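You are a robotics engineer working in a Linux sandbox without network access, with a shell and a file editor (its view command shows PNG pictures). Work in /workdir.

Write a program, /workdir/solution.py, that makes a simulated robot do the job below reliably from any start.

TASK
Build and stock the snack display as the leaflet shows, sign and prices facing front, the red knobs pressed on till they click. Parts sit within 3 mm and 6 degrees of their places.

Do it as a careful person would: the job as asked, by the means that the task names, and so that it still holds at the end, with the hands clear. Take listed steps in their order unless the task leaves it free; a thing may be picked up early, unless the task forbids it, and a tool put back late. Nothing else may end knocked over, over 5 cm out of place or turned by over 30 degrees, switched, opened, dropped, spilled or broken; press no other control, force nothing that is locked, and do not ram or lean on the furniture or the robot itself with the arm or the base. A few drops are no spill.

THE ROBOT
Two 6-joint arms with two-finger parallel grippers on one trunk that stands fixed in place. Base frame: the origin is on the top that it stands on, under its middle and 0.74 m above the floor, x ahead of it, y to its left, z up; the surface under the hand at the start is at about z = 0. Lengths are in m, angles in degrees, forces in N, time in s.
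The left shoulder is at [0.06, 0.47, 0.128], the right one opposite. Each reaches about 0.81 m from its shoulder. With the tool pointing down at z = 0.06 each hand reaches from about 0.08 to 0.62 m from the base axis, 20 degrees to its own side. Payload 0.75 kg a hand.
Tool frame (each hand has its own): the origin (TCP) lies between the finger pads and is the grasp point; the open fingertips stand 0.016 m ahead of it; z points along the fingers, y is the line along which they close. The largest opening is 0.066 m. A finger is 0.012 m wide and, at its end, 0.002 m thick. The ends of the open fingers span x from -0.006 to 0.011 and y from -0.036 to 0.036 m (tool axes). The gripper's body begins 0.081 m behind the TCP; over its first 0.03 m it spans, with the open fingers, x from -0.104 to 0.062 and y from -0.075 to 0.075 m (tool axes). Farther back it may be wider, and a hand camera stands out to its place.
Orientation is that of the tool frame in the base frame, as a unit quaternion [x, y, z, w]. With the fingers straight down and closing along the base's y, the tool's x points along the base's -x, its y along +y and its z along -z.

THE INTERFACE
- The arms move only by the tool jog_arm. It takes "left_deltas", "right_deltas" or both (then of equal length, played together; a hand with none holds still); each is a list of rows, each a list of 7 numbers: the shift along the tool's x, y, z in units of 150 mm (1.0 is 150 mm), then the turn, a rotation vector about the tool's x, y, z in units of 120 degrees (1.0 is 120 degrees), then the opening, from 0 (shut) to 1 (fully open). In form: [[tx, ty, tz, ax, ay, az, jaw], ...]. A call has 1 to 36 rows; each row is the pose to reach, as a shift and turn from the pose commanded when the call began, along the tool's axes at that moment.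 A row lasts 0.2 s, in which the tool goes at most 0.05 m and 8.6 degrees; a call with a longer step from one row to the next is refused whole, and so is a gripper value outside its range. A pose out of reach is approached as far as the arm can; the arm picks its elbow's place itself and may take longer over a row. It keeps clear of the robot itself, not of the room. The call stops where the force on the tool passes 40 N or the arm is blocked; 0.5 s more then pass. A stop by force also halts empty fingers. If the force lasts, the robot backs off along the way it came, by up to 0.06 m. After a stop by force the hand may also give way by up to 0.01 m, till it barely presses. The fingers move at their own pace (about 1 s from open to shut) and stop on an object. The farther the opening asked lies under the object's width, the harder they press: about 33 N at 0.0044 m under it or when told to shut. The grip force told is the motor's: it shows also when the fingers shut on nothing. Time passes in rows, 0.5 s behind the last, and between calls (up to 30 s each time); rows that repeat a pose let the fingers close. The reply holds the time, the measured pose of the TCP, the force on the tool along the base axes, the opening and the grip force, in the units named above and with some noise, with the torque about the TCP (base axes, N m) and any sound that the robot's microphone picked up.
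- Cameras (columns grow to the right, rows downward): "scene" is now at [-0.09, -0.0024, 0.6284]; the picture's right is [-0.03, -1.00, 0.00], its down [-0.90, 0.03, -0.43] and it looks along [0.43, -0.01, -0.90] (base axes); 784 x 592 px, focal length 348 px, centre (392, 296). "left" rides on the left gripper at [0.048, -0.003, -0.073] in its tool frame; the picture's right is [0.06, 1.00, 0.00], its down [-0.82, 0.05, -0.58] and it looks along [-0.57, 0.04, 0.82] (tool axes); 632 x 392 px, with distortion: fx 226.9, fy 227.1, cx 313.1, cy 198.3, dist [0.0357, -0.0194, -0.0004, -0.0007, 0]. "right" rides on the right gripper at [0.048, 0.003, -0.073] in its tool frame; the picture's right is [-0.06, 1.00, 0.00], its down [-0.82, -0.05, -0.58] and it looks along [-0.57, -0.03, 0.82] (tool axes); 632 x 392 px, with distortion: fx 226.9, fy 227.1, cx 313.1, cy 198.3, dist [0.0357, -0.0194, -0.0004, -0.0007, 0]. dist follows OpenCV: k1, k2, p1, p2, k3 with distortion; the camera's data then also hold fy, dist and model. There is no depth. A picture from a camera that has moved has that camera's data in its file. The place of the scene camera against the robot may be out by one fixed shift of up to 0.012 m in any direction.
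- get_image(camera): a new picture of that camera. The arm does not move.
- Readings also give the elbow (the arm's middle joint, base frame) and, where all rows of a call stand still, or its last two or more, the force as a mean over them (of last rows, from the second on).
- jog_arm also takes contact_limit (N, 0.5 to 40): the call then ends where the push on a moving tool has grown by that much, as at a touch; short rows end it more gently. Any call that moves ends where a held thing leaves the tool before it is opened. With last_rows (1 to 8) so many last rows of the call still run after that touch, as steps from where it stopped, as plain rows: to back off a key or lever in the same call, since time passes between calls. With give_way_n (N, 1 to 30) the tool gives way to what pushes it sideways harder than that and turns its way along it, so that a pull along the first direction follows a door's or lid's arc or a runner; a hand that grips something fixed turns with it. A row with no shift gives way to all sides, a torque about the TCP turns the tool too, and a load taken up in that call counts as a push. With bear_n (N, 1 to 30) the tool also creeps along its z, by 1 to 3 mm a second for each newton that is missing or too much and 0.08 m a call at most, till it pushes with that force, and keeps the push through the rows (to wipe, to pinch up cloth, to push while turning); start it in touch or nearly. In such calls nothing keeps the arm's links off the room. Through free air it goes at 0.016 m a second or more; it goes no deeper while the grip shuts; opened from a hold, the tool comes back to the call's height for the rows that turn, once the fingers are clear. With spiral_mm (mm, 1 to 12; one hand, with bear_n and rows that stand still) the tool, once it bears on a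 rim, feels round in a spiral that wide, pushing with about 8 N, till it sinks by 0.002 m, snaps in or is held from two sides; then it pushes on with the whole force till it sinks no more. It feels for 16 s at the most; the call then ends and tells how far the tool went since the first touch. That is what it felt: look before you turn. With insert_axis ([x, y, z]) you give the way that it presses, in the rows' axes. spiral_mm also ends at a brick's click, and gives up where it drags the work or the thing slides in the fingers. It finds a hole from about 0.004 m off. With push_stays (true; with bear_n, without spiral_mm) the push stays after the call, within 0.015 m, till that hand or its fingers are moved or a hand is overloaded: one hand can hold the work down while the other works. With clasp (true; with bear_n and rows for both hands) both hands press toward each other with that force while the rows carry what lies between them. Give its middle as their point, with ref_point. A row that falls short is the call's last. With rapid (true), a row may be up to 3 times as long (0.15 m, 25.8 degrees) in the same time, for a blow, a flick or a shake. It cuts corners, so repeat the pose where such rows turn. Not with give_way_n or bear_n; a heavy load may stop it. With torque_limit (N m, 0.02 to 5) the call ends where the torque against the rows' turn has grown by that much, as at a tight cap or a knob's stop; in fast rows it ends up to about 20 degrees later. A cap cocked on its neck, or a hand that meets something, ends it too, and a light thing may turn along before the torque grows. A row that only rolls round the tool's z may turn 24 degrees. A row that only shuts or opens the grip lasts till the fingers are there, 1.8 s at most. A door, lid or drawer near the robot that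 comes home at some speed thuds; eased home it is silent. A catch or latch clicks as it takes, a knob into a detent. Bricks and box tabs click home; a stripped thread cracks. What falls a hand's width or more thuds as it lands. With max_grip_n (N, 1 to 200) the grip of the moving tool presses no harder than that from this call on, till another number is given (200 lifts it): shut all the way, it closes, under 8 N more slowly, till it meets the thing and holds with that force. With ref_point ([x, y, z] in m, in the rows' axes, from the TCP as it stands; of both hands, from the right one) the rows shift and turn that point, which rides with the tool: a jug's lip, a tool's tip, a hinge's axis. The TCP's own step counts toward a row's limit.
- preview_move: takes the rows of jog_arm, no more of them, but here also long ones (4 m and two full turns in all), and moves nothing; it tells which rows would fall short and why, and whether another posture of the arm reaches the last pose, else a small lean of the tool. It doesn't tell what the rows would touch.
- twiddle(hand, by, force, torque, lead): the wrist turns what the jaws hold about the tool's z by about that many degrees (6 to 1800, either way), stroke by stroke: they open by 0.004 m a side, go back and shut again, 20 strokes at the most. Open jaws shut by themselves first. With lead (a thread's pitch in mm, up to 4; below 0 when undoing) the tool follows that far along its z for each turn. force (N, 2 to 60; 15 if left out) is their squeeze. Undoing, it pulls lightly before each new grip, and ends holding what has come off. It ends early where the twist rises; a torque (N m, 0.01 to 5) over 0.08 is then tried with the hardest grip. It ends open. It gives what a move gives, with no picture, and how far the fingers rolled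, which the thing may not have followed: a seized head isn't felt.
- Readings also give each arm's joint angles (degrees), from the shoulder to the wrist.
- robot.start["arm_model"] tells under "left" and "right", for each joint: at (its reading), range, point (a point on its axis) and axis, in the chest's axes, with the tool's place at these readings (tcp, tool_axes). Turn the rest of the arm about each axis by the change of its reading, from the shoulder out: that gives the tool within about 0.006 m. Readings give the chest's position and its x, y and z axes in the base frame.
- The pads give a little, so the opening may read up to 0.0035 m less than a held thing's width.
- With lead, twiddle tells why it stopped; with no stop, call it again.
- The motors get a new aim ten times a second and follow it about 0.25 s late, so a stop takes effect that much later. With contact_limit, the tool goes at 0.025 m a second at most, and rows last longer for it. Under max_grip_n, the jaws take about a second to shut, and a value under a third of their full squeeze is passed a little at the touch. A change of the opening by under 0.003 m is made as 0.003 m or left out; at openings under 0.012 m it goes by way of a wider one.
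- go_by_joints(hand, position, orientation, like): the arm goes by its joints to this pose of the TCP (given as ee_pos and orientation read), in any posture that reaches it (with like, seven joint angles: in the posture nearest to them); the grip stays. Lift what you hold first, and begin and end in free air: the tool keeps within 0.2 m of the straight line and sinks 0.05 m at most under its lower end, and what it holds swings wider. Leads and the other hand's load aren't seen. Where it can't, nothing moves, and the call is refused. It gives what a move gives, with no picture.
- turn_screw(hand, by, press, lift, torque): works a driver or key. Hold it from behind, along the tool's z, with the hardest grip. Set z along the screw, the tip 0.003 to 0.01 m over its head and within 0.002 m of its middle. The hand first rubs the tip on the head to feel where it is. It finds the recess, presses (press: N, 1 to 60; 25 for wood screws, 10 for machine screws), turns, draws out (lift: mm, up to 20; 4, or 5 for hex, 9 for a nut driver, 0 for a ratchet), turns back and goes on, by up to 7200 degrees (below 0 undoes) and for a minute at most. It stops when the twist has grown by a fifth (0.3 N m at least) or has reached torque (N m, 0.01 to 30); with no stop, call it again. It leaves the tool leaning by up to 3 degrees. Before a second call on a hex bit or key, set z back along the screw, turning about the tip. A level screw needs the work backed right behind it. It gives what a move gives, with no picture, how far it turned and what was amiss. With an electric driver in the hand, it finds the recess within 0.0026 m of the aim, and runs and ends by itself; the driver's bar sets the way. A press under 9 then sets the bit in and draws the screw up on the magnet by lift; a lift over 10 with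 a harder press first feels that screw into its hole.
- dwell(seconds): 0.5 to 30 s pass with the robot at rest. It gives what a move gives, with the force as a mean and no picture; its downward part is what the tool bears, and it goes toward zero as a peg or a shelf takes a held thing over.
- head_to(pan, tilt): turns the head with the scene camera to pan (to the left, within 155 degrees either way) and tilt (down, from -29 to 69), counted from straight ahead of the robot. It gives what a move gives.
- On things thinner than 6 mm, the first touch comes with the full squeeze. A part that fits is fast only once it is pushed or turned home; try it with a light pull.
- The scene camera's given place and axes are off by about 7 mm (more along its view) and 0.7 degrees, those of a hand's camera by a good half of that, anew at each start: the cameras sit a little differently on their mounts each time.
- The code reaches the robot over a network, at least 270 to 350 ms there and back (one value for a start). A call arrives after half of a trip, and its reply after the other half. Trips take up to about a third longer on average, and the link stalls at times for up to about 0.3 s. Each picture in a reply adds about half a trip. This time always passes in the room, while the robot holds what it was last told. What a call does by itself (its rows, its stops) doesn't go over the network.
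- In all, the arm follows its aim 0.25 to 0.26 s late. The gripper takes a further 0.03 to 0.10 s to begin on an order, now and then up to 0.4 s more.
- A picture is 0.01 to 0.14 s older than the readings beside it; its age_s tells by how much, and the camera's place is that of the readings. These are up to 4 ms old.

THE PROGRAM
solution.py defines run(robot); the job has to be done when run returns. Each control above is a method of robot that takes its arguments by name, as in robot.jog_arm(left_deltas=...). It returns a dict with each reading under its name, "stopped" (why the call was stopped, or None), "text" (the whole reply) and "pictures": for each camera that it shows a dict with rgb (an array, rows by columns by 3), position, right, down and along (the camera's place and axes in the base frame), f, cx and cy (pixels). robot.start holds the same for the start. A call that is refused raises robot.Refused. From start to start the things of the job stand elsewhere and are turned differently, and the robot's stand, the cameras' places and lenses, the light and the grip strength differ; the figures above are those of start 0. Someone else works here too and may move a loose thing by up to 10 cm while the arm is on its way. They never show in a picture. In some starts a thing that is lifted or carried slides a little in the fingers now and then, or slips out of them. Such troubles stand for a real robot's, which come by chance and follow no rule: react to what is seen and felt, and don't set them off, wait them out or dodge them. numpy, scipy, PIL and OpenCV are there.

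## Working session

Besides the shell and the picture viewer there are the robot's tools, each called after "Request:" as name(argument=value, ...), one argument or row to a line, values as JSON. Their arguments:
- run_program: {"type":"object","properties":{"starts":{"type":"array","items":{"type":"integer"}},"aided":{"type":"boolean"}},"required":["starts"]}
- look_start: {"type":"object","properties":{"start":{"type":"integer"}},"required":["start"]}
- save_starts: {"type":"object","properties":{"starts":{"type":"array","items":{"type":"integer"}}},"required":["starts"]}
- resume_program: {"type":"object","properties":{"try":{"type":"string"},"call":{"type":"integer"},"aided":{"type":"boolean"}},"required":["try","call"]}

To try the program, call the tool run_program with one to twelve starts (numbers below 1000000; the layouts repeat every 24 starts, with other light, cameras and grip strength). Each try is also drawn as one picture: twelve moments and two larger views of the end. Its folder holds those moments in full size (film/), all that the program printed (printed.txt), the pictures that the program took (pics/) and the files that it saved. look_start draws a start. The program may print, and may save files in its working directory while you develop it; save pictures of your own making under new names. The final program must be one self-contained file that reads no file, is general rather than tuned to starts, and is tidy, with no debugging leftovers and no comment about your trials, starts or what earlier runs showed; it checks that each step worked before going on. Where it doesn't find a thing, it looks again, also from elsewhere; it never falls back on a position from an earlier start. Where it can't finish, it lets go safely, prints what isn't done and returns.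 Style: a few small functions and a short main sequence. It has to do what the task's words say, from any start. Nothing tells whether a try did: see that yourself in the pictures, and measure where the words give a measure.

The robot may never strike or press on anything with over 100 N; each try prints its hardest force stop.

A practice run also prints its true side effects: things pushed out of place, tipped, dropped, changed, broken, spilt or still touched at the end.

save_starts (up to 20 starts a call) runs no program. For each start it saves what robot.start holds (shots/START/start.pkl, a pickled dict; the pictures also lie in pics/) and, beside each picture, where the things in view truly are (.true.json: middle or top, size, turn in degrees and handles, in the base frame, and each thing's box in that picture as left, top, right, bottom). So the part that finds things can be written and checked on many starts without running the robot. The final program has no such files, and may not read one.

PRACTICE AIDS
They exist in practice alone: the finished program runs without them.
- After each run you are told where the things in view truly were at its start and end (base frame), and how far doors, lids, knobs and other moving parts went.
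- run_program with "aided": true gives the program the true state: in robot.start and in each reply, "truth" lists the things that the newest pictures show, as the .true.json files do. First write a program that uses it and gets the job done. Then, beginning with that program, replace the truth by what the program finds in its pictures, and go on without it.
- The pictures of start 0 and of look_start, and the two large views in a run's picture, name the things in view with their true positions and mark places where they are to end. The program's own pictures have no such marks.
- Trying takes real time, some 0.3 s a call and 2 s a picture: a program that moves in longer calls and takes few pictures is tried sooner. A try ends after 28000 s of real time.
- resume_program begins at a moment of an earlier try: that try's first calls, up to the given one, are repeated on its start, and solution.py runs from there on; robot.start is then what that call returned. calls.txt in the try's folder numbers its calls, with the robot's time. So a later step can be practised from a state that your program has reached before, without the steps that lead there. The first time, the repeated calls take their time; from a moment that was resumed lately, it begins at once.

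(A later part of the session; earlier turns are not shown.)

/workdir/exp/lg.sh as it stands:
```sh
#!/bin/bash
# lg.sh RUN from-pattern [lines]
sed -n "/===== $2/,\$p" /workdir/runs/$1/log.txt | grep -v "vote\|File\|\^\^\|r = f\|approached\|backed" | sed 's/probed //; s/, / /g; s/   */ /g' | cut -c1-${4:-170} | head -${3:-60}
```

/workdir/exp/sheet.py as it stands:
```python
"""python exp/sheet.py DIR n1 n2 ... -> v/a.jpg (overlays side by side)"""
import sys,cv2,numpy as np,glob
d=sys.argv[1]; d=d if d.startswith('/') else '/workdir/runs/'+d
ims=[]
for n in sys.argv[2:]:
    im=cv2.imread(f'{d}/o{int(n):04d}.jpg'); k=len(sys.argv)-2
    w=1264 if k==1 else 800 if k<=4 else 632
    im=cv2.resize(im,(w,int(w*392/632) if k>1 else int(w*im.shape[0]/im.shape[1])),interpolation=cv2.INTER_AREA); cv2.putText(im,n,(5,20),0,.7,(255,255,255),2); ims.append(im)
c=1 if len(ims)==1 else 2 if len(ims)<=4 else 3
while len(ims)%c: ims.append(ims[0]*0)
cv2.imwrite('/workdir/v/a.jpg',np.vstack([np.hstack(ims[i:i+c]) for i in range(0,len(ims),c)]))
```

Request:
run_program(
  starts=[0,9],
)

```text
start 0: the program ran to its end; ended at 488 s after 237 calls; force stops 0; side effects: display ball1 is still touched; picture: runs/018_start0/film.png
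truly, at the start (base frame, m): display plinth middle [0.348, -0.066, 0.018], turned -87.0 degrees; riser middle [0.176, 0.012, 0.027], turned -144.0 degrees; bag shelf middle [0.004, 0.265, 0.012], turned 115.0 degrees; pink mini bag middle [0.245, -0.288, 0.04], turned 56.0 degrees; green mini bag middle [0.335, -0.423, 0.04], turned -132.0 degrees; blue mini bag middle [0.097, -0.302, 0.04], turned 164.0 degrees; sign mast middle [0.423, -0.231, 0.104], turned -82.0 degrees; riser middle [0.082, -0.051, 0.027], turned 103.0 degrees; bag shelf middle [0.311, 0.36, 0.012], turned -77.0 degrees; pink mini bag middle [0.415, -0.43, 0.04], turned -34.0 degrees; green mini bag middle [0.154, -0.201, 0.04], turned 37.0 degrees; blue mini bag middle [0.259, -0.453, 0.04], turned 123.0 degrees; sign mast middle [0.425, -0.349, 0.104], turned -67.0 degrees; header sign middle [0.5, 0.264, 0.028], turned 81.0 degrees; pink price tag middle [0.382, -0.518, 0.016], turned 153.0 degrees; green price tag middle [0.266, -0.365, 0.016], turned 44.0 degrees
truly, at the end (base frame, m): display plinth middle [0.348, -0.066, 0.018], turned -87.0 degrees; riser middle [0.176, 0.012, 0.027], turned -144.0 degrees; bag shelf middle [0.004, 0.265, 0.012], turned 115.0 degrees; pink mini bag middle [0.245, -0.288, 0.04], turned 56.0 degrees; green mini bag middle [0.335, -0.423, 0.04], turned -132.0 degrees; blue mini bag middle [0.097, -0.302, 0.04], turned 164.0 degrees; sign mast middle [0.421, 0.038, 0.114], turned 56.0 degrees; riser middle [0.082, -0.051, 0.027], turned 103.0 degrees; bag shelf middle [0.311, 0.36, 0.012], turned -77.0 degrees; pink mini bag middle [0.415, -0.43, 0.04], turned -34.0 degrees; green mini bag middle [0.154, -0.201, 0.04], turned 37.0 degrees; blue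 mini bag middle [0.259, -0.453, 0.04], turned 123.0 degrees; sign mast middle [0.433, -0.157, 0.114], turned -29.0 degrees; header sign middle [0.427, -0.058, 0.178], turned -87.0 degrees; pink price tag middle [0.382, -0.518, 0.016], turned 153.0 degrees; green price tag middle [0.266, -0.365, 0.016], turned 44.0 degrees
TROUBLE the knob does not go in

start 9: the program ran to its end; ended at 309 s after 150 calls; force stops 0; side effects: display green0 is still touched; picture: runs/018_start9/film.png
truly, at the start (base frame, m): display plinth middle [0.359, 0.072, 0.018], turned -91.0 degrees; riser middle [0.164, 0.288, 0.027], turned -64.0 degrees; bag shelf middle [0.318, 0.401, 0.012], turned -86.0 degrees; pink mini bag middle [0.322, -0.352, 0.04], turned -80.0 degrees; green mini bag middle [0.096, 0.022, 0.04], turned -82.0 degrees; blue mini bag middle [0.238, -0.257, 0.04], turned -76.0 degrees; sign mast middle [0.43, -0.103, 0.104], turned -95.0 degrees; riser middle [0.464, 0.318, 0.027], turned 145.0 degrees; bag shelf middle [0.402, 0.378, 0.012], turned -90.0 degrees; pink mini bag middle [0.355, -0.442, 0.04], turned -10.0 degrees; green mini bag middle [0.126, -0.105, 0.04], turned -55.0 degrees; blue mini bag middle [0.44, -0.394, 0.04], turned 117.0 degrees; sign mast middle [0.415, -0.216, 0.104], turned -66.0 degrees; header sign middle [0.612, 0.399, 0.028], turned 91.0 degrees; pink price tag middle [0.269, -0.115, 0.016], turned -48.0 degrees; green price tag middle [0.169, 0.224, 0.016], turned 73.0 degrees
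truly, at the end (base frame, m): display plinth middle [0.359, 0.072, 0.018], turned -91.0 degrees; riser middle [0.381, -0.036, 0.049], turned 70.0 degrees; bag shelf middle [0.384, 0.071, 0.074], turned 89.0 degrees; pink mini bag middle [0.322, -0.352, 0.04], turned -80.0 degrees; green mini bag middle [0.096, 0.02, 0.04], turned -81.0 degrees; blue mini bag middle [0.238, -0.257, 0.04], turned -76.0 degrees; sign mast middle [0.43, -0.103, 0.104], turned -95.0 degrees; riser middle [0.386, 0.179, 0.049], turned 128.0 degrees; bag shelf middle [0.323, 0.072, 0.034], turned -91.0 degrees; pink mini bag middle [0.355, -0.442, 0.04], turned -10.0 degrees; green mini bag middle [0.126, -0.105, 0.04], turned -55.0 degrees; blue mini bag middle [0.44, -0.394, 0.04], turned 117.0 degrees; sign mast middle [0.415, -0.216, 0.104], turned -66.0 degrees; header sign middle [0.612, 0.399, 0.028], turned 91.0 degrees; pink price tag middle [0.269, -0.115, 0.016], turned -48.0 degrees; green price tag middle [0.169, 0.224, 0.016], turned 73.0 degrees
TROUBLE the fingers shut on 42 mm, which is not the green bag
```

```bash
cd /workdir; exp/lg.sh 018_start9 "left riser" 200 150 | grep -v "look\|aim"; tail -3 runs/018_start9/replies.txt | sed 's/left_joint.*right_ee/../' | cut -c1-400
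```

```text
 24 71.4 ===== left riser
 26 81.8 pick riser [459. 314. 27.] left w28@0,33 lean0 cost0.0
 27 83.5 grip 42.0 -> 41.9 0.1 tool moved [0.5 0.6 1.1]
 33 94.3 grip 0.0 -> 26.1 32.7 tool moved [ 0.2 -0.1 0.3]
 35 96.5 in hand [ 1.5 -0.3 -0.6 -0. -0.1 0. ]
 35 96.5 insert
 38 103.5 [0.5 -0.6 12.3 14.9 -0.3 -0.1] F [-3.6 3.9 -1.2] lined up [0.0 -1.2 5.3]
 40 106.2 [-0.6 0.1 7.6 15.0 -0.2 0.2] F [-3.5 3.8 -1.2] lined up [0.0 -1.2 5.3]
 42 109.0 [1.2 0.2 5.7 14.8 -0.1 -0.0] F [-4.4 3.2 -0.1] lined up [0.0 -1.2 5.3]
 48 116.5 [0.1 0.3 -8.4 0.4 -0.3 0.0] F [-4.2 4.6 -0.2] seen
 49 119.7 [-0.4 0.2 -13.3 0.1 -0.1 0.0] F [-7.0 4.7 12.3] pressed 4 None
 49 119.7 leave; in hand [ 1.3 -0.3 -0.4 -0.1 0. 0. ]
 50 121.6 grip 44.0 -> 44.5 0.1 tool moved [ 0.6 -0.8 -3.5]
 52 124.0 sits [ 0. 0.4 0.6 0.1 -0.4 -0. ] True
 52 124.0 before pin [ 0. 0.4 0.6 0.1 -0.4 -0. ]
 52 124.0 ===== right riser
 52 124.0 pick riser [156. 286. 27.] left w28@1,33 lean20 cost0.7
 53 126.5 grip 42.0 -> 41.4 0.0 tool moved [-1.1 0.6 -0. ]
 59 138.5 grip 0.0 -> 26.6 33.1 tool moved [0.1 0.1 0.1]
 61 140.6 in hand [-1.3 -0.7 -0.2 -0.8 0.2 0. ]
 61 140.6 insert
 65 152.3 [0.1 -2.1 13.4 14.6 0.1 -0.0] F [-4.4 6.5 -0.4] lined up [0.0 -1.2 5.3]
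 67 155.1 [-0.9 -2.6 3.5 14.9 0.1 0.1] F [-3.4 6.5 -0.5] lined up [0.0 -1.2 5.3]
 69 157.8 [0.5 -1.8 5.3 15.0 -0.2 -0.1] F [-4.0 5.9 -0.8] lined up [0.0 -1.2 5.3]
 75 165.4 [0.4 0.4 -9.6 -0.4 -0.0 0.0] F [-5.8 6.7 -0.2] seen
 76 168.5 [0.9 1.5 -13.1 -0.3 -0.2 -0.1] F [-2.3 4.8 5.5] pressed 4 None
 76 168.5 leave; in hand [-1. -0.8 -0.3 -0.8 0.1 0. ]
 77 170.0 grip 44.0 -> 44.5 0.0 tool moved [ 1. -0.1 -4.6]
 79 172.3 sits [ 0.2 0.5 -1.2 0.1 -0.1 0. ] True
 79 172.3 before pin [ 0.2 0.5 -1.2 0.1 -0.1 0. ]
 79 172.3 ===== lower shelf
 79 172.3 pick shelf [396. 376. 12.] left w40@0,21 lean0 cost0.9
 80 176.1 grip 54.0 -> 54.6 0.0 tool moved [-0.3 -0.5 -0.1]
 87 193.1 grip 0.0 -> 39.2 33.3 tool moved [ 0. -0.4 0.1]
 89 195.2 in hand [-1.2 -0.4 -2.2 -0.2 0.4 0.1]
 89 195.2 insert
 92 203.8 [-1.0 2.1 6.2 -13.7 0.5 0.1] F [3.8 -5.6 -0.7] lined up [0.0 1.2 5.2]
 94 206.8 [-0.4 1.7 3.0 -13.6 -0.1 -0.0] F [3.4 -5.3 -1.1] lined up [0.0 1.2 5.2]
 96 210.0 [1.2 3.1 6.7 -13.5 -0.6 -0.1] F [4.3 -4.7 -1.0] lined up [0.0 1.2 5.2]
 98 213.1 [2.1 2.5 8.3 -13.3 -0.4 0.1] F [4.3 -4.7 -0.7] lined up [0.0 1.2 5.2]
 104 221.0 [0.0 1.5 -2.5 0.5 -1.7 0.5] F [3.1 -0.3 4.8] seen
 106 225.2 [0.5 1.0 7.5 -13.3 -0.8 0.0] F [4.4 -4.7 -1.2] lined up [0.0 1.2 5.2]
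 108 228.2 [0.9 3.4 6.4 -13.1 -0.2 -0.4] F [3.8 -4.1 -0.7] lined up [0.0 1.2 5.2]
 110 231.1 [1.3 2.2 4.7 -13.7 -0.3 0.1] F [3.5 -4.4 -0.6] lined up [0.0 1.2 5.2]
 116 238.9 [-0.7 -0.5 -12.9 -0.3 -0.1 0.0] F [4.4 -6.3 -1.7] seen
 117 242.2 [-0.9 -0.3 -13.4 0.3 -0.5 0.1] F [2.7 -2.5 5.6] pressed 4 None
 117 242.2 leave; in hand [-0.8 -0.4 -2.7 -0.1 -1.2 -0. ]
 118 243.8 grip 56.0 -> 56.2 0.1 tool moved [-0.5 -1.2 -0.3]
 120 245.9 sits [ 0.2 0.1 0.9 -0.1 0.1 0.1] True
 120 245.9 before pin [ 0.2 0.1 0.9 -0.1 0.1 0.1]
 120 245.9 ===== upper shelf
 120 245.9 pick shelf [312. 399. 12.] left w40@2,21 lean20 cost0.7
 121 249.5 grip 54.0 -> 53.1 0.2 tool moved [-0.2 1.4 0.4]
 127 263.1 grip 0.0 -> 39.4 32.6 tool moved [ 0.1 -0.1 -0.1]
 129 265.2 in hand [-1.2 -0.2 -0.2 0.3 0.4 -0.1]
 129 265.2 insert
 133 276.4 [-0.3 -4.1 11.6 13.9 0.0 -0.1] F [-3.8 3.7 -1.7] lined up [0.0 -1.2 5.2]
 135 279.5 [0.3 -2.4 4.1 13.4 -0.0 0.1] F [-4.7 3.6 -1.9] lined up [0.0 -1.2 5.2]
 141 287.5 [1.0 -0.7 -9.2 -0.1 -0.3 -0.0] F [-5.1 4.7 -1.2] seen
 142 290.9 [2.9 2.0 -12.5 -0.1 -0.7 0.1] F [-4.7 6.4 11.9] pressed 4 None
 142 290.9 leave; in hand [-1.1 -0.4 -0.1 -0.3 0.4 -0.1]
 143 292.9 grip 56.0 -> 56.3 0.0 tool moved [ 1.3 0.4 -3. ]
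 145 294.9 sits [ 0.3 -0.1 0.5 0. -0.1 -0.2] True
 145 294.9 before pin [ 0.3 -0.1 0.5 0. -0.1 -0.2]
 145 294.9 ===== upper green bag
 145 294.9 pick green bag [89. 21. 40.] left w52@0,49 lean30 cost1.2
 146 298.3 grip 66.0 -> 65.9 0.0 tool moved [0.4 0. 0.7]
 150 309.0 grip 0.0 -> 41.8 31.7 tool moved [ 0.4 -0.6 -0.1]
 150 309.0 TROUBLE in pick : the fingers shut on 42 mm which is not the green bag
 150 309.0 end; cpu 40
#147 jog_arm {'left_deltas': 19} {'stopped': None, 'time': 303.0, 'left_ee_pos': [0.134, 0.0242, 0.1112], 'left_orientation': [-0.063, 0.969, -0.029, -0.238], 'left_contact_force': [0.7, -1.7, 0.3], 'left_ft_torque': [0.05, 0.04, -0.03], 'left_width': 0.0659, 'left_finger_force': 0.1, '.._pos': [0.254, -0.4446, 0.281], 'right_orientation': [-0.018, 0.999, 0.037, 0.02], 'right_contact_force': [0.0,
#149 jog_arm {'left_deltas': 10} {'stopped': None, 'time': 306.9, 'left_ee_pos': [0.0981, 0.0167, 0.0479], 'left_orientation': [-0.058, 0.967, -0.03, -0.245], 'left_contact_force': [-0.3, 4.1, -0.8], 'left_ft_torque': [0.04, 0.05, -0.02], 'left_width': 0.0659, 'left_finger_force': 0.1, '.._pos': [0.254, -0.4446, 0.281], 'right_orientation': [-0.018, 0.999, 0.037, 0.02], 'right_contact_force': [0.4
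#150 jog_arm {'left_deltas': 2} {'stopped': None, 'time': 309.0, 'left_ee_pos': [0.0985, 0.0161, 0.0478], 'left_orientation': [-0.059, 0.968, -0.031, -0.244], 'left_contact_force': [1.4, -1.3, -0.1], 'left_mean force': [0.51, -0.11, 0.67], 'left_ft_torque': [0.05, 0.07, -0.05], 'left_width': 0.0418, 'left_finger_force': 31.7, '.._pos': [0.254, -0.4446, 0.281], 'right_orientation': [-0.018, 0.999, 
```

```bash
cd /workdir; exp/lg.sh 018_start0 "left mast" 300 150 | grep -v "look\|aim" | head -90
```

```text
 22 68.8 ===== left mast
 22 68.8 pick mast [ 423. -241. 104.] right w18@0,130 lean60 cost0.1
 23 72.2 grip 32.0 -> 31.9 0.1 tool moved [1. 1.2 0.3]
 27 81.1 grip 0.0 -> 15.0 32.9 tool moved [0.2 0.2 0.3]
 29 83.2 in hand [-0.2 -1.3 -1.7 -0.6 0.2 0. ]
 29 83.2 insert
 33 97.4 [0.9 5.3 15.5 18.4 0.3 -0.1] F [-3.6 -2.9 -0.5] lined up [0.0 3.7 8.3]
 35 100.5 [-0.1 3.6 7.6 18.1 0.3 0.1] F [-4.5 -2.8 0.8] lined up [0.0 3.7 8.3]
 41 108.4 [-0.2 0.0 -9.0 -0.0 0.4 0.4] F [-5.6 -3.9 -0.7] seen
 42 111.7 [-5.4 1.4 -13.6 0.2 1.5 0.3] F [0.5 -0.3 5.1] pressed 4 None
 42 111.7 leave; in hand [-2.1 -0.5 -1.7 -0.2 1.3 0. ]
 43 113.2 grip 34.0 -> 33.9 0.0 tool moved [-0.1 -0.2 -5.2]
 45 115.5 sits [-1.5 0.7 -2. -0. 0.4 -0. ] True
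 45 115.5 before pin [-1.5 0.7 -2. -0. 0.4 -0. ]
 45 115.5 ===== right mast
 45 115.5 pick mast [ 425. -360. 104.] right w18@0,130 lean50 cost0.1
 46 118.6 grip 32.0 -> 30.8 0.1 tool moved [0.8 0.1 0.7]
 51 133.6 grip 0.0 -> 15.6 32.6 tool moved [-0.3 -0.3 0.3]
 53 135.8 in hand [-0.2 -1.1 -2. -0.5 0.2 0. ]
 53 135.8 insert
 56 142.7 [1.2 -5.2 8.1 -18.4 -0.7 0.1] F [4.9 6.1 0.0] lined up [0.0 -3.7 8.3]
 58 145.7 [2.6 -3.7 9.3 -17.8 -0.1 0.2] F [5.2 5.6 0.9] lined up [0.0 -3.7 8.3]
 60 148.4 [1.2 -5.2 9.0 -18.1 -0.2 0.1] F [5.7 5.8 0.8] lined up [0.0 -3.7 8.3]
 62 151.2 [1.2 -5.4 7.6 -18.2 0.2 0.3] F [5.9 6.0 0.8] lined up [0.0 -3.7 8.3]
 68 158.7 [-0.1 0.1 -6.0 0.4 0.5 -0.0] F [4.5 6.1 -0.3] seen
 69 161.8 [-2.8 1.9 -12.1 1.2 1.1 0.3] F [1.5 1.7 2.7] pressed 4 None
 69 161.8 leave; in hand [ 0.1 -0.8 -2. -0.3 0.2 0. ]
 70 163.2 grip 34.0 -> 34.3 0.1 tool moved [-0.1 0.6 -0.5]
 72 165.6 sits [ 0.2 1.1 -1.4 0.6 -0.2 -0. ] True
 72 165.6 before pin [ 0.2 1.1 -1.4 0.6 -0.2 -0. ]
 72 165.6 ===== header
 73 174.5 pick header [509. 253. 27.] left w6@-35,40 lean0 cost3.9 to [0.21 0.01]
 74 176.4 grip 20.0 -> 20.5 0.1 tool moved [ 0.8 0.7 -0.1]
 80 188.4 grip 0.0 -> 4.8 32.8 tool moved [ 0.4 -0.3 0. ]
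 82 190.5 in hand [ 1. -0. -1.2 0.1 0.5 -0.1]
 82 190.5 set down
 90 211.2 grip 20.0 -> 20.0 0.1 tool moved [-0.5 0.8 -2.4]
 93 220.1 pick header [214. 11. 27.] right w6@35,40 lean20 cost1.2
 94 221.6 grip 20.0 -> 20.5 0.0 tool moved [-0.6 -0.1 -0.9]
 100 233.8 grip 0.0 -> 5.1 32.5 tool moved [ 0.4 -0.2 0.1]
 102 236.1 in hand [-1.1 -0.2 -0.4 -0.4 -0.6 -0.1]
 102 236.1 insert
 105 243.3 [0.4 -3.9 13.7 24.7 -0.1 -0.3] F [-3.5 -2.8 -3.1] lined up [0.0 -3.5 7.2]
 107 246.5 [-0.2 -4.7 6.5 25.5 0.3 0.4] F [-4.4 -3.9 -2.7] lined up [0.0 -3.5 7.2]
 113 255.2 [0.5 1.6 -7.0 -0.2 0.4 0.1] F [-6.5 -4.2 -4.4] seen
 114 260.3 [1.3 2.8 -66.6 -0.1 -0.1 -0.1] F [7.4 4.8 1.8] down
 115 262.3 [-0.1 1.7 -66.9 0.5 0.4 -0.0] F [5.7 4.6 5.6] pressed 4 None
 115 262.3 leave; in hand [-1.5 -0.2 0.3 -0.3 -0.2 -0.3]
 116 264.0 grip 22.0 -> 22.0 0.0 tool moved [ 0. -0.4 -0.3]
 118 266.3 sits [-0.2 0.8 1.1 -0.3 2.9 -0.1] True
 118 266.3 before pin [-0.2 0.8 1.1 -0.3 2.9 -0.1]
 118 266.3 ===== left knob
 119 273.2 pick knob [240. 234. 16.] left w27@1,21 lean30 cost0.9
 120 274.7 grip 41.0 -> 40.9 0.2 tool moved [-0.4 0.5 0.7]
 127 288.2 grip 0.0 -> 25.3 33.0 tool moved [-0.1 0.1 0. ]
 129 290.3 in hand [-0.3 0.1 1.4 -0.1 -0.4 -0. ]
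 129 290.3 insert
 132 299.5 [-3.6 -0.5 11.5 0.0 -17.6 0.1] F [-5.6 4.3 -1.8] lined up [-3.7 0.0 6.4]
 134 302.8 [-3.3 -0.5 4.8 -0.2 -17.5 -0.1] F [-4.8 4.4 -2.0] lined up [-3.7 0.0 6.4]
 140 310.8 [0.1 -0.2 -4.5 0.5 -0.2 0.1] F [-6.0 6.3 0.1] seen
 141 314.0 [2.8 1.0 -5.4 1.0 -1.2 -0.0] F [2.9 -2.4 14.2] pressed 12 None
 142 316.1 reply {'heard': 'snap'}
 142 316.1 [3.4 0.2 -5.7 1.4 -2.1 0.0] F [4.3 -3.6 19.1] pressed 18 snap
 142 316.1 leave; in hand [ 0.1 0.1 2.6 -0.1 -0.8 -0. ]
 143 317.6 grip 43.0 -> 43.3 0.1 tool moved [ 1.6 2.2 -19.7]
 145 319.9 sits [-0.6 -0.3 2.7 0.4 -1. 0. ] True
 145 319.9 before pin [-0.6 -0.3 2.7 0.4 -1. 0. ]
 145 319.9 ===== right knob
 145 319.9 pick knob [208. 373. 16.] left w27@1,21 lean30 cost4.0 to [0.25 0.09]
 146 323.6 grip 41.0 -> 40.3 0.0 tool moved [-0. 0.4 0.3]
 153 340.6 grip 0.0 -> 25.1 33.0 tool moved [ 0.1 -0.1 0.2]
 155 342.8 in hand [-1.4 0.1 1.1 -0.1 0.4 -0. ]
 155 342.8 set down
 160 357.3 grip 41.0 -> 40.9 0.1 tool moved [ 0.1 0.4 -0.8]
 163 365.4 pick knob [249. 91. 16.] right w27@1,21 lean20 cost0.6
 164 366.9 grip 41.0 -> 40.9 0.2 tool moved [-0.1 0. -0.5]
 170 380.3 grip 0.0 -> 25.1 32.8 tool moved [-0.1 -1.1 0.4]
 172 382.4 in hand [0.1 0. 0.3 0.2 0.3 0. ]
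 172 382.4 insert
 175 391.1 [3.4 -1.5 14.3 12.8 13.2 0.6] F [-4.5 -1.6 -2.6] lined up [2.7 -2.7 6.4]
 177 394.2 [1.8 -2.4 6.1 12.5 13.8 0.1] F [-4.8 -2.8 -3.4] lined up [2.7 -2.7 6.4]
 183 403.7 [1.7 -1.6 6.3 12.5 13.3 0.3] F [-4.0 -2.4 -2.4] lined up [2.7 -2.7 6.4]
 189 412.5 [4.3 -3.4 7.0 12.4 12.0 0.4] F [-4.2 -3.9 -2.7] lined up [2.7 -2.7 6.4]
 191 415.7 [1.8 -1.5 6.3 12.6 13.8 -0.1] F [-4.1 -2.8 -2.8] lined up [2.7 -2.7 6.4]
 197 424.9 [2.1 -3.7 5.3 12.4 13.6 0.2] F [-4.0 -2.9 -2.4] lined up [2.7 -2.7 6.4]
 203 434.5 [3.1 -3.1 5.6 12.5 12.5 0.3] F [-3.4 -1.8 -3.7] lined up [2.7 -2.7 6.4]
 209 444.1 [3.3 -2.0 6.6 12.5 12.3 0.3] F [-5.3 -2.6 -2.9] lined up [2.7 -2.7 6.4]
 215 453.3 [3.4 -2.2 7.3 12.5 12.4 0.3] F [-4.4 -2.2 -2.7] lined up [2.7 -2.7 6.4]
 221 462.6 [3.4 -1.9 6.3 12.3 12.5 0.3] F [-3.8 -3.5 -2.4] lined up [2.7 -2.7 6.4]
 227 472.2 [1.2 -2.4 6.0 12.9 12.2 0.3] F [-4.3 -2.9 -2.5] lined up [2.7 -2.7 6.4]
```

```bash
cd /workdir; exp/lg.sh 018_start0 "right knob" 300 150 | sed -n '/insert/,$p' | head -42; python exp/sheet.py 018_start0 134 145 177 191
```

```text
 172 382.4 insert
 175 391.1 look plinth:ok(e0.91 p0.69 s0 n215 d0.3/0.1) knob:ok(e0.75 p0.79 s0 n70 d0.6/0.9) mast:unseen
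 175 391.1 [3.4 -1.5 14.3 12.8 13.2 0.6] F [-4.5 -1.6 -2.6] lined up [2.7 -2.7 6.4]
 177 394.2 look plinth:ok(e0.90 p0.86 s1 n200 d0.4/0.0) knob:ok(e0.77 p0.78 s0 n71 d0.5/1.1) mast:unseen
 177 394.2 [1.8 -2.4 6.1 12.5 13.8 0.1] F [-4.8 -2.8 -3.4] lined up [2.7 -2.7 6.4]
 178 397.1 [1.3 -1.7 3.2 10.2 10.1 -0.1] F [-4.5 -2.5 -2.1] 0 aim [1.8 -1.8 3.5]
 179 398.4 [1.0 0.2 1.1 7.6 7.7 0.3] F [-4.2 -2.8 -1.2] 1 aim [0.6 -0.6 0.1]
 180 399.7 [-0.4 1.2 1.4 5.8 5.5 0.2] F [-4.4 -2.8 0.3] 2 aim [-0.6 0.6 -2.7]
 181 401.1 [-1.5 1.4 1.5 3.6 3.5 0.1] F [-4.0 -3.2 2.3] 3 aim [-0.5 0.5 -5.6]
 183 403.7 look plinth:ok(e0.92 p0.87 s0 n185 d0.5/0.1) knob:ok(e0.77 p0.78 s0 n72 d0.3/0.9) mast:unseen
 183 403.7 [1.7 -1.6 6.3 12.5 13.3 0.3] F [-4.0 -2.4 -2.4] lined up [2.7 -2.7 6.4]
 184 406.2 [2.3 -1.1 3.1 10.3 10.2 -0.1] F [-4.0 -2.2 -2.7] 0 aim [1.8 -1.8 3.5]
 185 407.5 [0.9 -0.1 1.7 7.6 7.6 -0.1] F [-4.4 -3.3 -1.6] 1 aim [0.6 -0.6 0.1]
 186 408.8 [-0.4 0.0 1.8 5.6 5.5 0.0] F [-4.0 -1.9 0.2] 2 aim [-0.6 0.6 -2.7]
 187 410.1 [-1.2 0.5 2.1 3.8 3.5 0.1] F [-4.1 -3.3 3.0] 3 aim [-0.5 0.5 -5.6]
 189 412.5 look plinth:ok(e0.92 p0.88 s0 n180 d0.2/0.0) knob:ok(e0.78 p0.79 s0 n71 d0.2/0.6) mast:unseen
 189 412.5 [4.3 -3.4 7.0 12.4 12.0 0.4] F [-4.2 -3.9 -2.7] lined up [2.7 -2.7 6.4]
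 191 415.7 look plinth:ok(e0.91 p0.85 s0 n183 d0.2/0.0) knob:ok(e0.77 p0.79 s1 n74 d0.5/1.5) mast:unseen
 191 415.7 [1.8 -1.5 6.3 12.6 13.8 -0.1] F [-4.1 -2.8 -2.8] lined up [2.7 -2.7 6.4]
 192 418.5 [1.1 -1.7 3.9 10.3 10.2 0.2] F [-4.3 -2.9 -3.5] 0 aim [1.8 -1.8 3.5]
 193 419.8 [0.2 -0.4 1.9 7.9 7.6 -0.0] F [-4.8 -2.2 0.0] 1 aim [0.6 -0.6 0.1]
 194 421.1 [-1.2 0.8 1.9 5.6 5.6 -0.1] F [-4.3 -2.2 2.1] 2 aim [-0.6 0.6 -2.7]
 195 422.4 [-1.7 0.5 1.9 3.6 3.8 -0.0] F [-4.5 -3.8 4.4] 3 aim [-0.5 0.5 -5.6]
 197 424.9 look plinth:ok(e0.94 p0.89 s0 n175 d0.2/0.1) knob:ok(e0.77 p0.75 s1 n78 d0.4/1.2) mast:unseen
 197 424.9 [2.1 -3.7 5.3 12.4 13.6 0.2] F [-4.0 -2.9 -2.4] lined up [2.7 -2.7 6.4]
 198 427.7 [1.9 -1.0 3.7 10.4 10.4 -0.1] F [-4.3 -2.2 -3.3] 0 aim [1.8 -1.8 3.5]
 199 429.2 [0.8 -0.2 2.6 7.8 7.6 0.1] F [-3.8 -3.7 -1.2] 1 aim [0.6 -0.6 0.1]
 200 430.5 [-0.7 1.7 2.6 5.8 5.4 0.1] F [-3.6 -3.2 1.0] 2 aim [-0.6 0.6 -2.7]
 201 431.9 [-1.5 1.2 2.4 3.5 3.5 0.0] F [-4.5 -2.9 4.1] 3 aim [-0.5 0.5 -5.6]
 203 434.5 look plinth:ok(e0.94 p0.69 s0 n184 d0.2/0.0) knob:ok(e0.80 p0.71 s0 n78 d0.1/0.3) mast:unseen
 203 434.5 [3.1 -3.1 5.6 12.5 12.5 0.3] F [-3.4 -1.8 -3.7] lined up [2.7 -2.7 6.4]
 204 437.4 [1.7 -1.4 4.1 10.5 10.6 -0.3] F [-3.7 -3.1 -2.3] 0 aim [1.8 -1.8 3.5]
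 205 438.8 [1.3 0.3 2.7 7.6 7.7 0.1] F [-4.5 -3.0 -0.6] 1 aim [0.6 -0.6 0.1]
 206 440.1 [-0.2 1.4 2.6 5.6 5.6 0.3] F [-5.0 -3.1 1.6] 2 aim [-0.6 0.6 -2.7]
 207 441.6 [-0.8 0.9 2.6 3.3 3.4 0.2] F [-4.7 -2.5 3.5] 3 aim [-0.5 0.5 -5.6]
 209 444.1 look plinth:ok(e0.94 p0.90 s0 n186 d0.2/0.0) knob:ok(e0.79 p0.73 s0 n78 d0.0/0.1) mast:unseen
 209 444.1 [3.3 -2.0 6.6 12.5 12.3 0.3] F [-5.3 -2.6 -2.9] lined up [2.7 -2.7 6.4]
 210 446.8 [1.1 -0.1 3.2 10.4 10.3 -0.3] F [-4.1 -2.8 -3.1] 0 aim [1.8 -1.8 3.5]
 211 448.2 [-0.7 0.2 2.7 7.4 7.8 -0.1] F [-4.7 -3.1 -1.5] 1 aim [0.6 -0.6 0.1]
 212 449.5 [-2.0 1.0 2.5 5.6 5.6 0.2] F [-4.2 -3.3 0.3] 2 aim [-0.6 0.6 -2.7]
 213 450.7 [-2.4 1.0 2.4 3.5 3.6 0.2] F [-5.3 -3.6 2.7] 3 aim [-0.5 0.5 -5.6]
 215 453.3 look plinth:ok(e0.93 p0.77 s0 n185 d0.4/0.1) knob:ok(e0.77 p0.73 s0 n78 d0.0/0.0) mast:unseen
```

View /workdir/v/a.jpg

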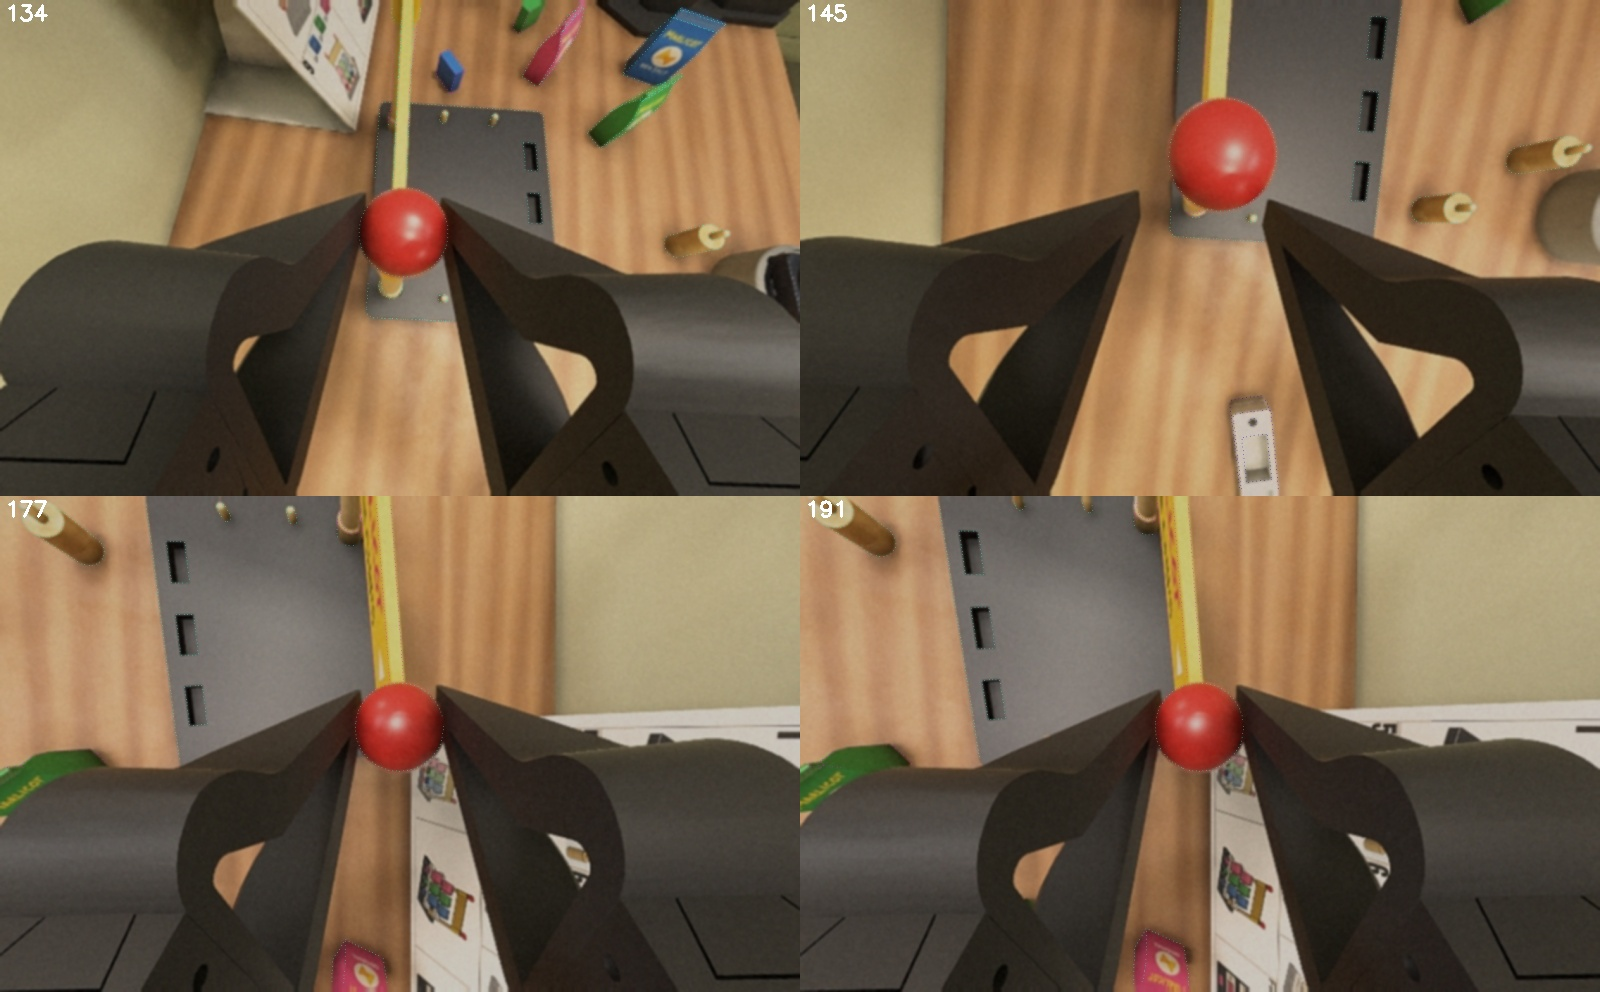

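```bash
cd /workdir; for r in 018_start0 018_start9; do stat -c '%y %n' runs/$r/solution.py runs/$r/o00{06,28}.jpg runs/$r/log.txt runs/$r/film.png 2>/dev/null| cut -c12-19,36-; ls runs/$r/o*.jpg | wc -l; tail -1 runs/$r/log.txt; done; nproc; python - <<'P'
import cv2
im=cv2.imread('/workdir/runs/018_start9/film.png'); cv2.imwrite('/workdir/v/a.jpg',im[600:])
P
```

```text
09:55:38 runs/018_start0/solution.py
09:55:53 runs/018_start0/o0006.jpg
10:10:07 runs/018_start0/log.txt
00:00:00 runs/018_start0/film.png
60
 237  488.1 end; cpu 57
09:55:37 runs/018_start9/solution.py
09:55:54 runs/018_start9/o0006.jpg
10:04:39 runs/018_start9/log.txt
00:00:00 runs/018_start9/film.png
44
 150  309.0 end; cpu 40
2
```

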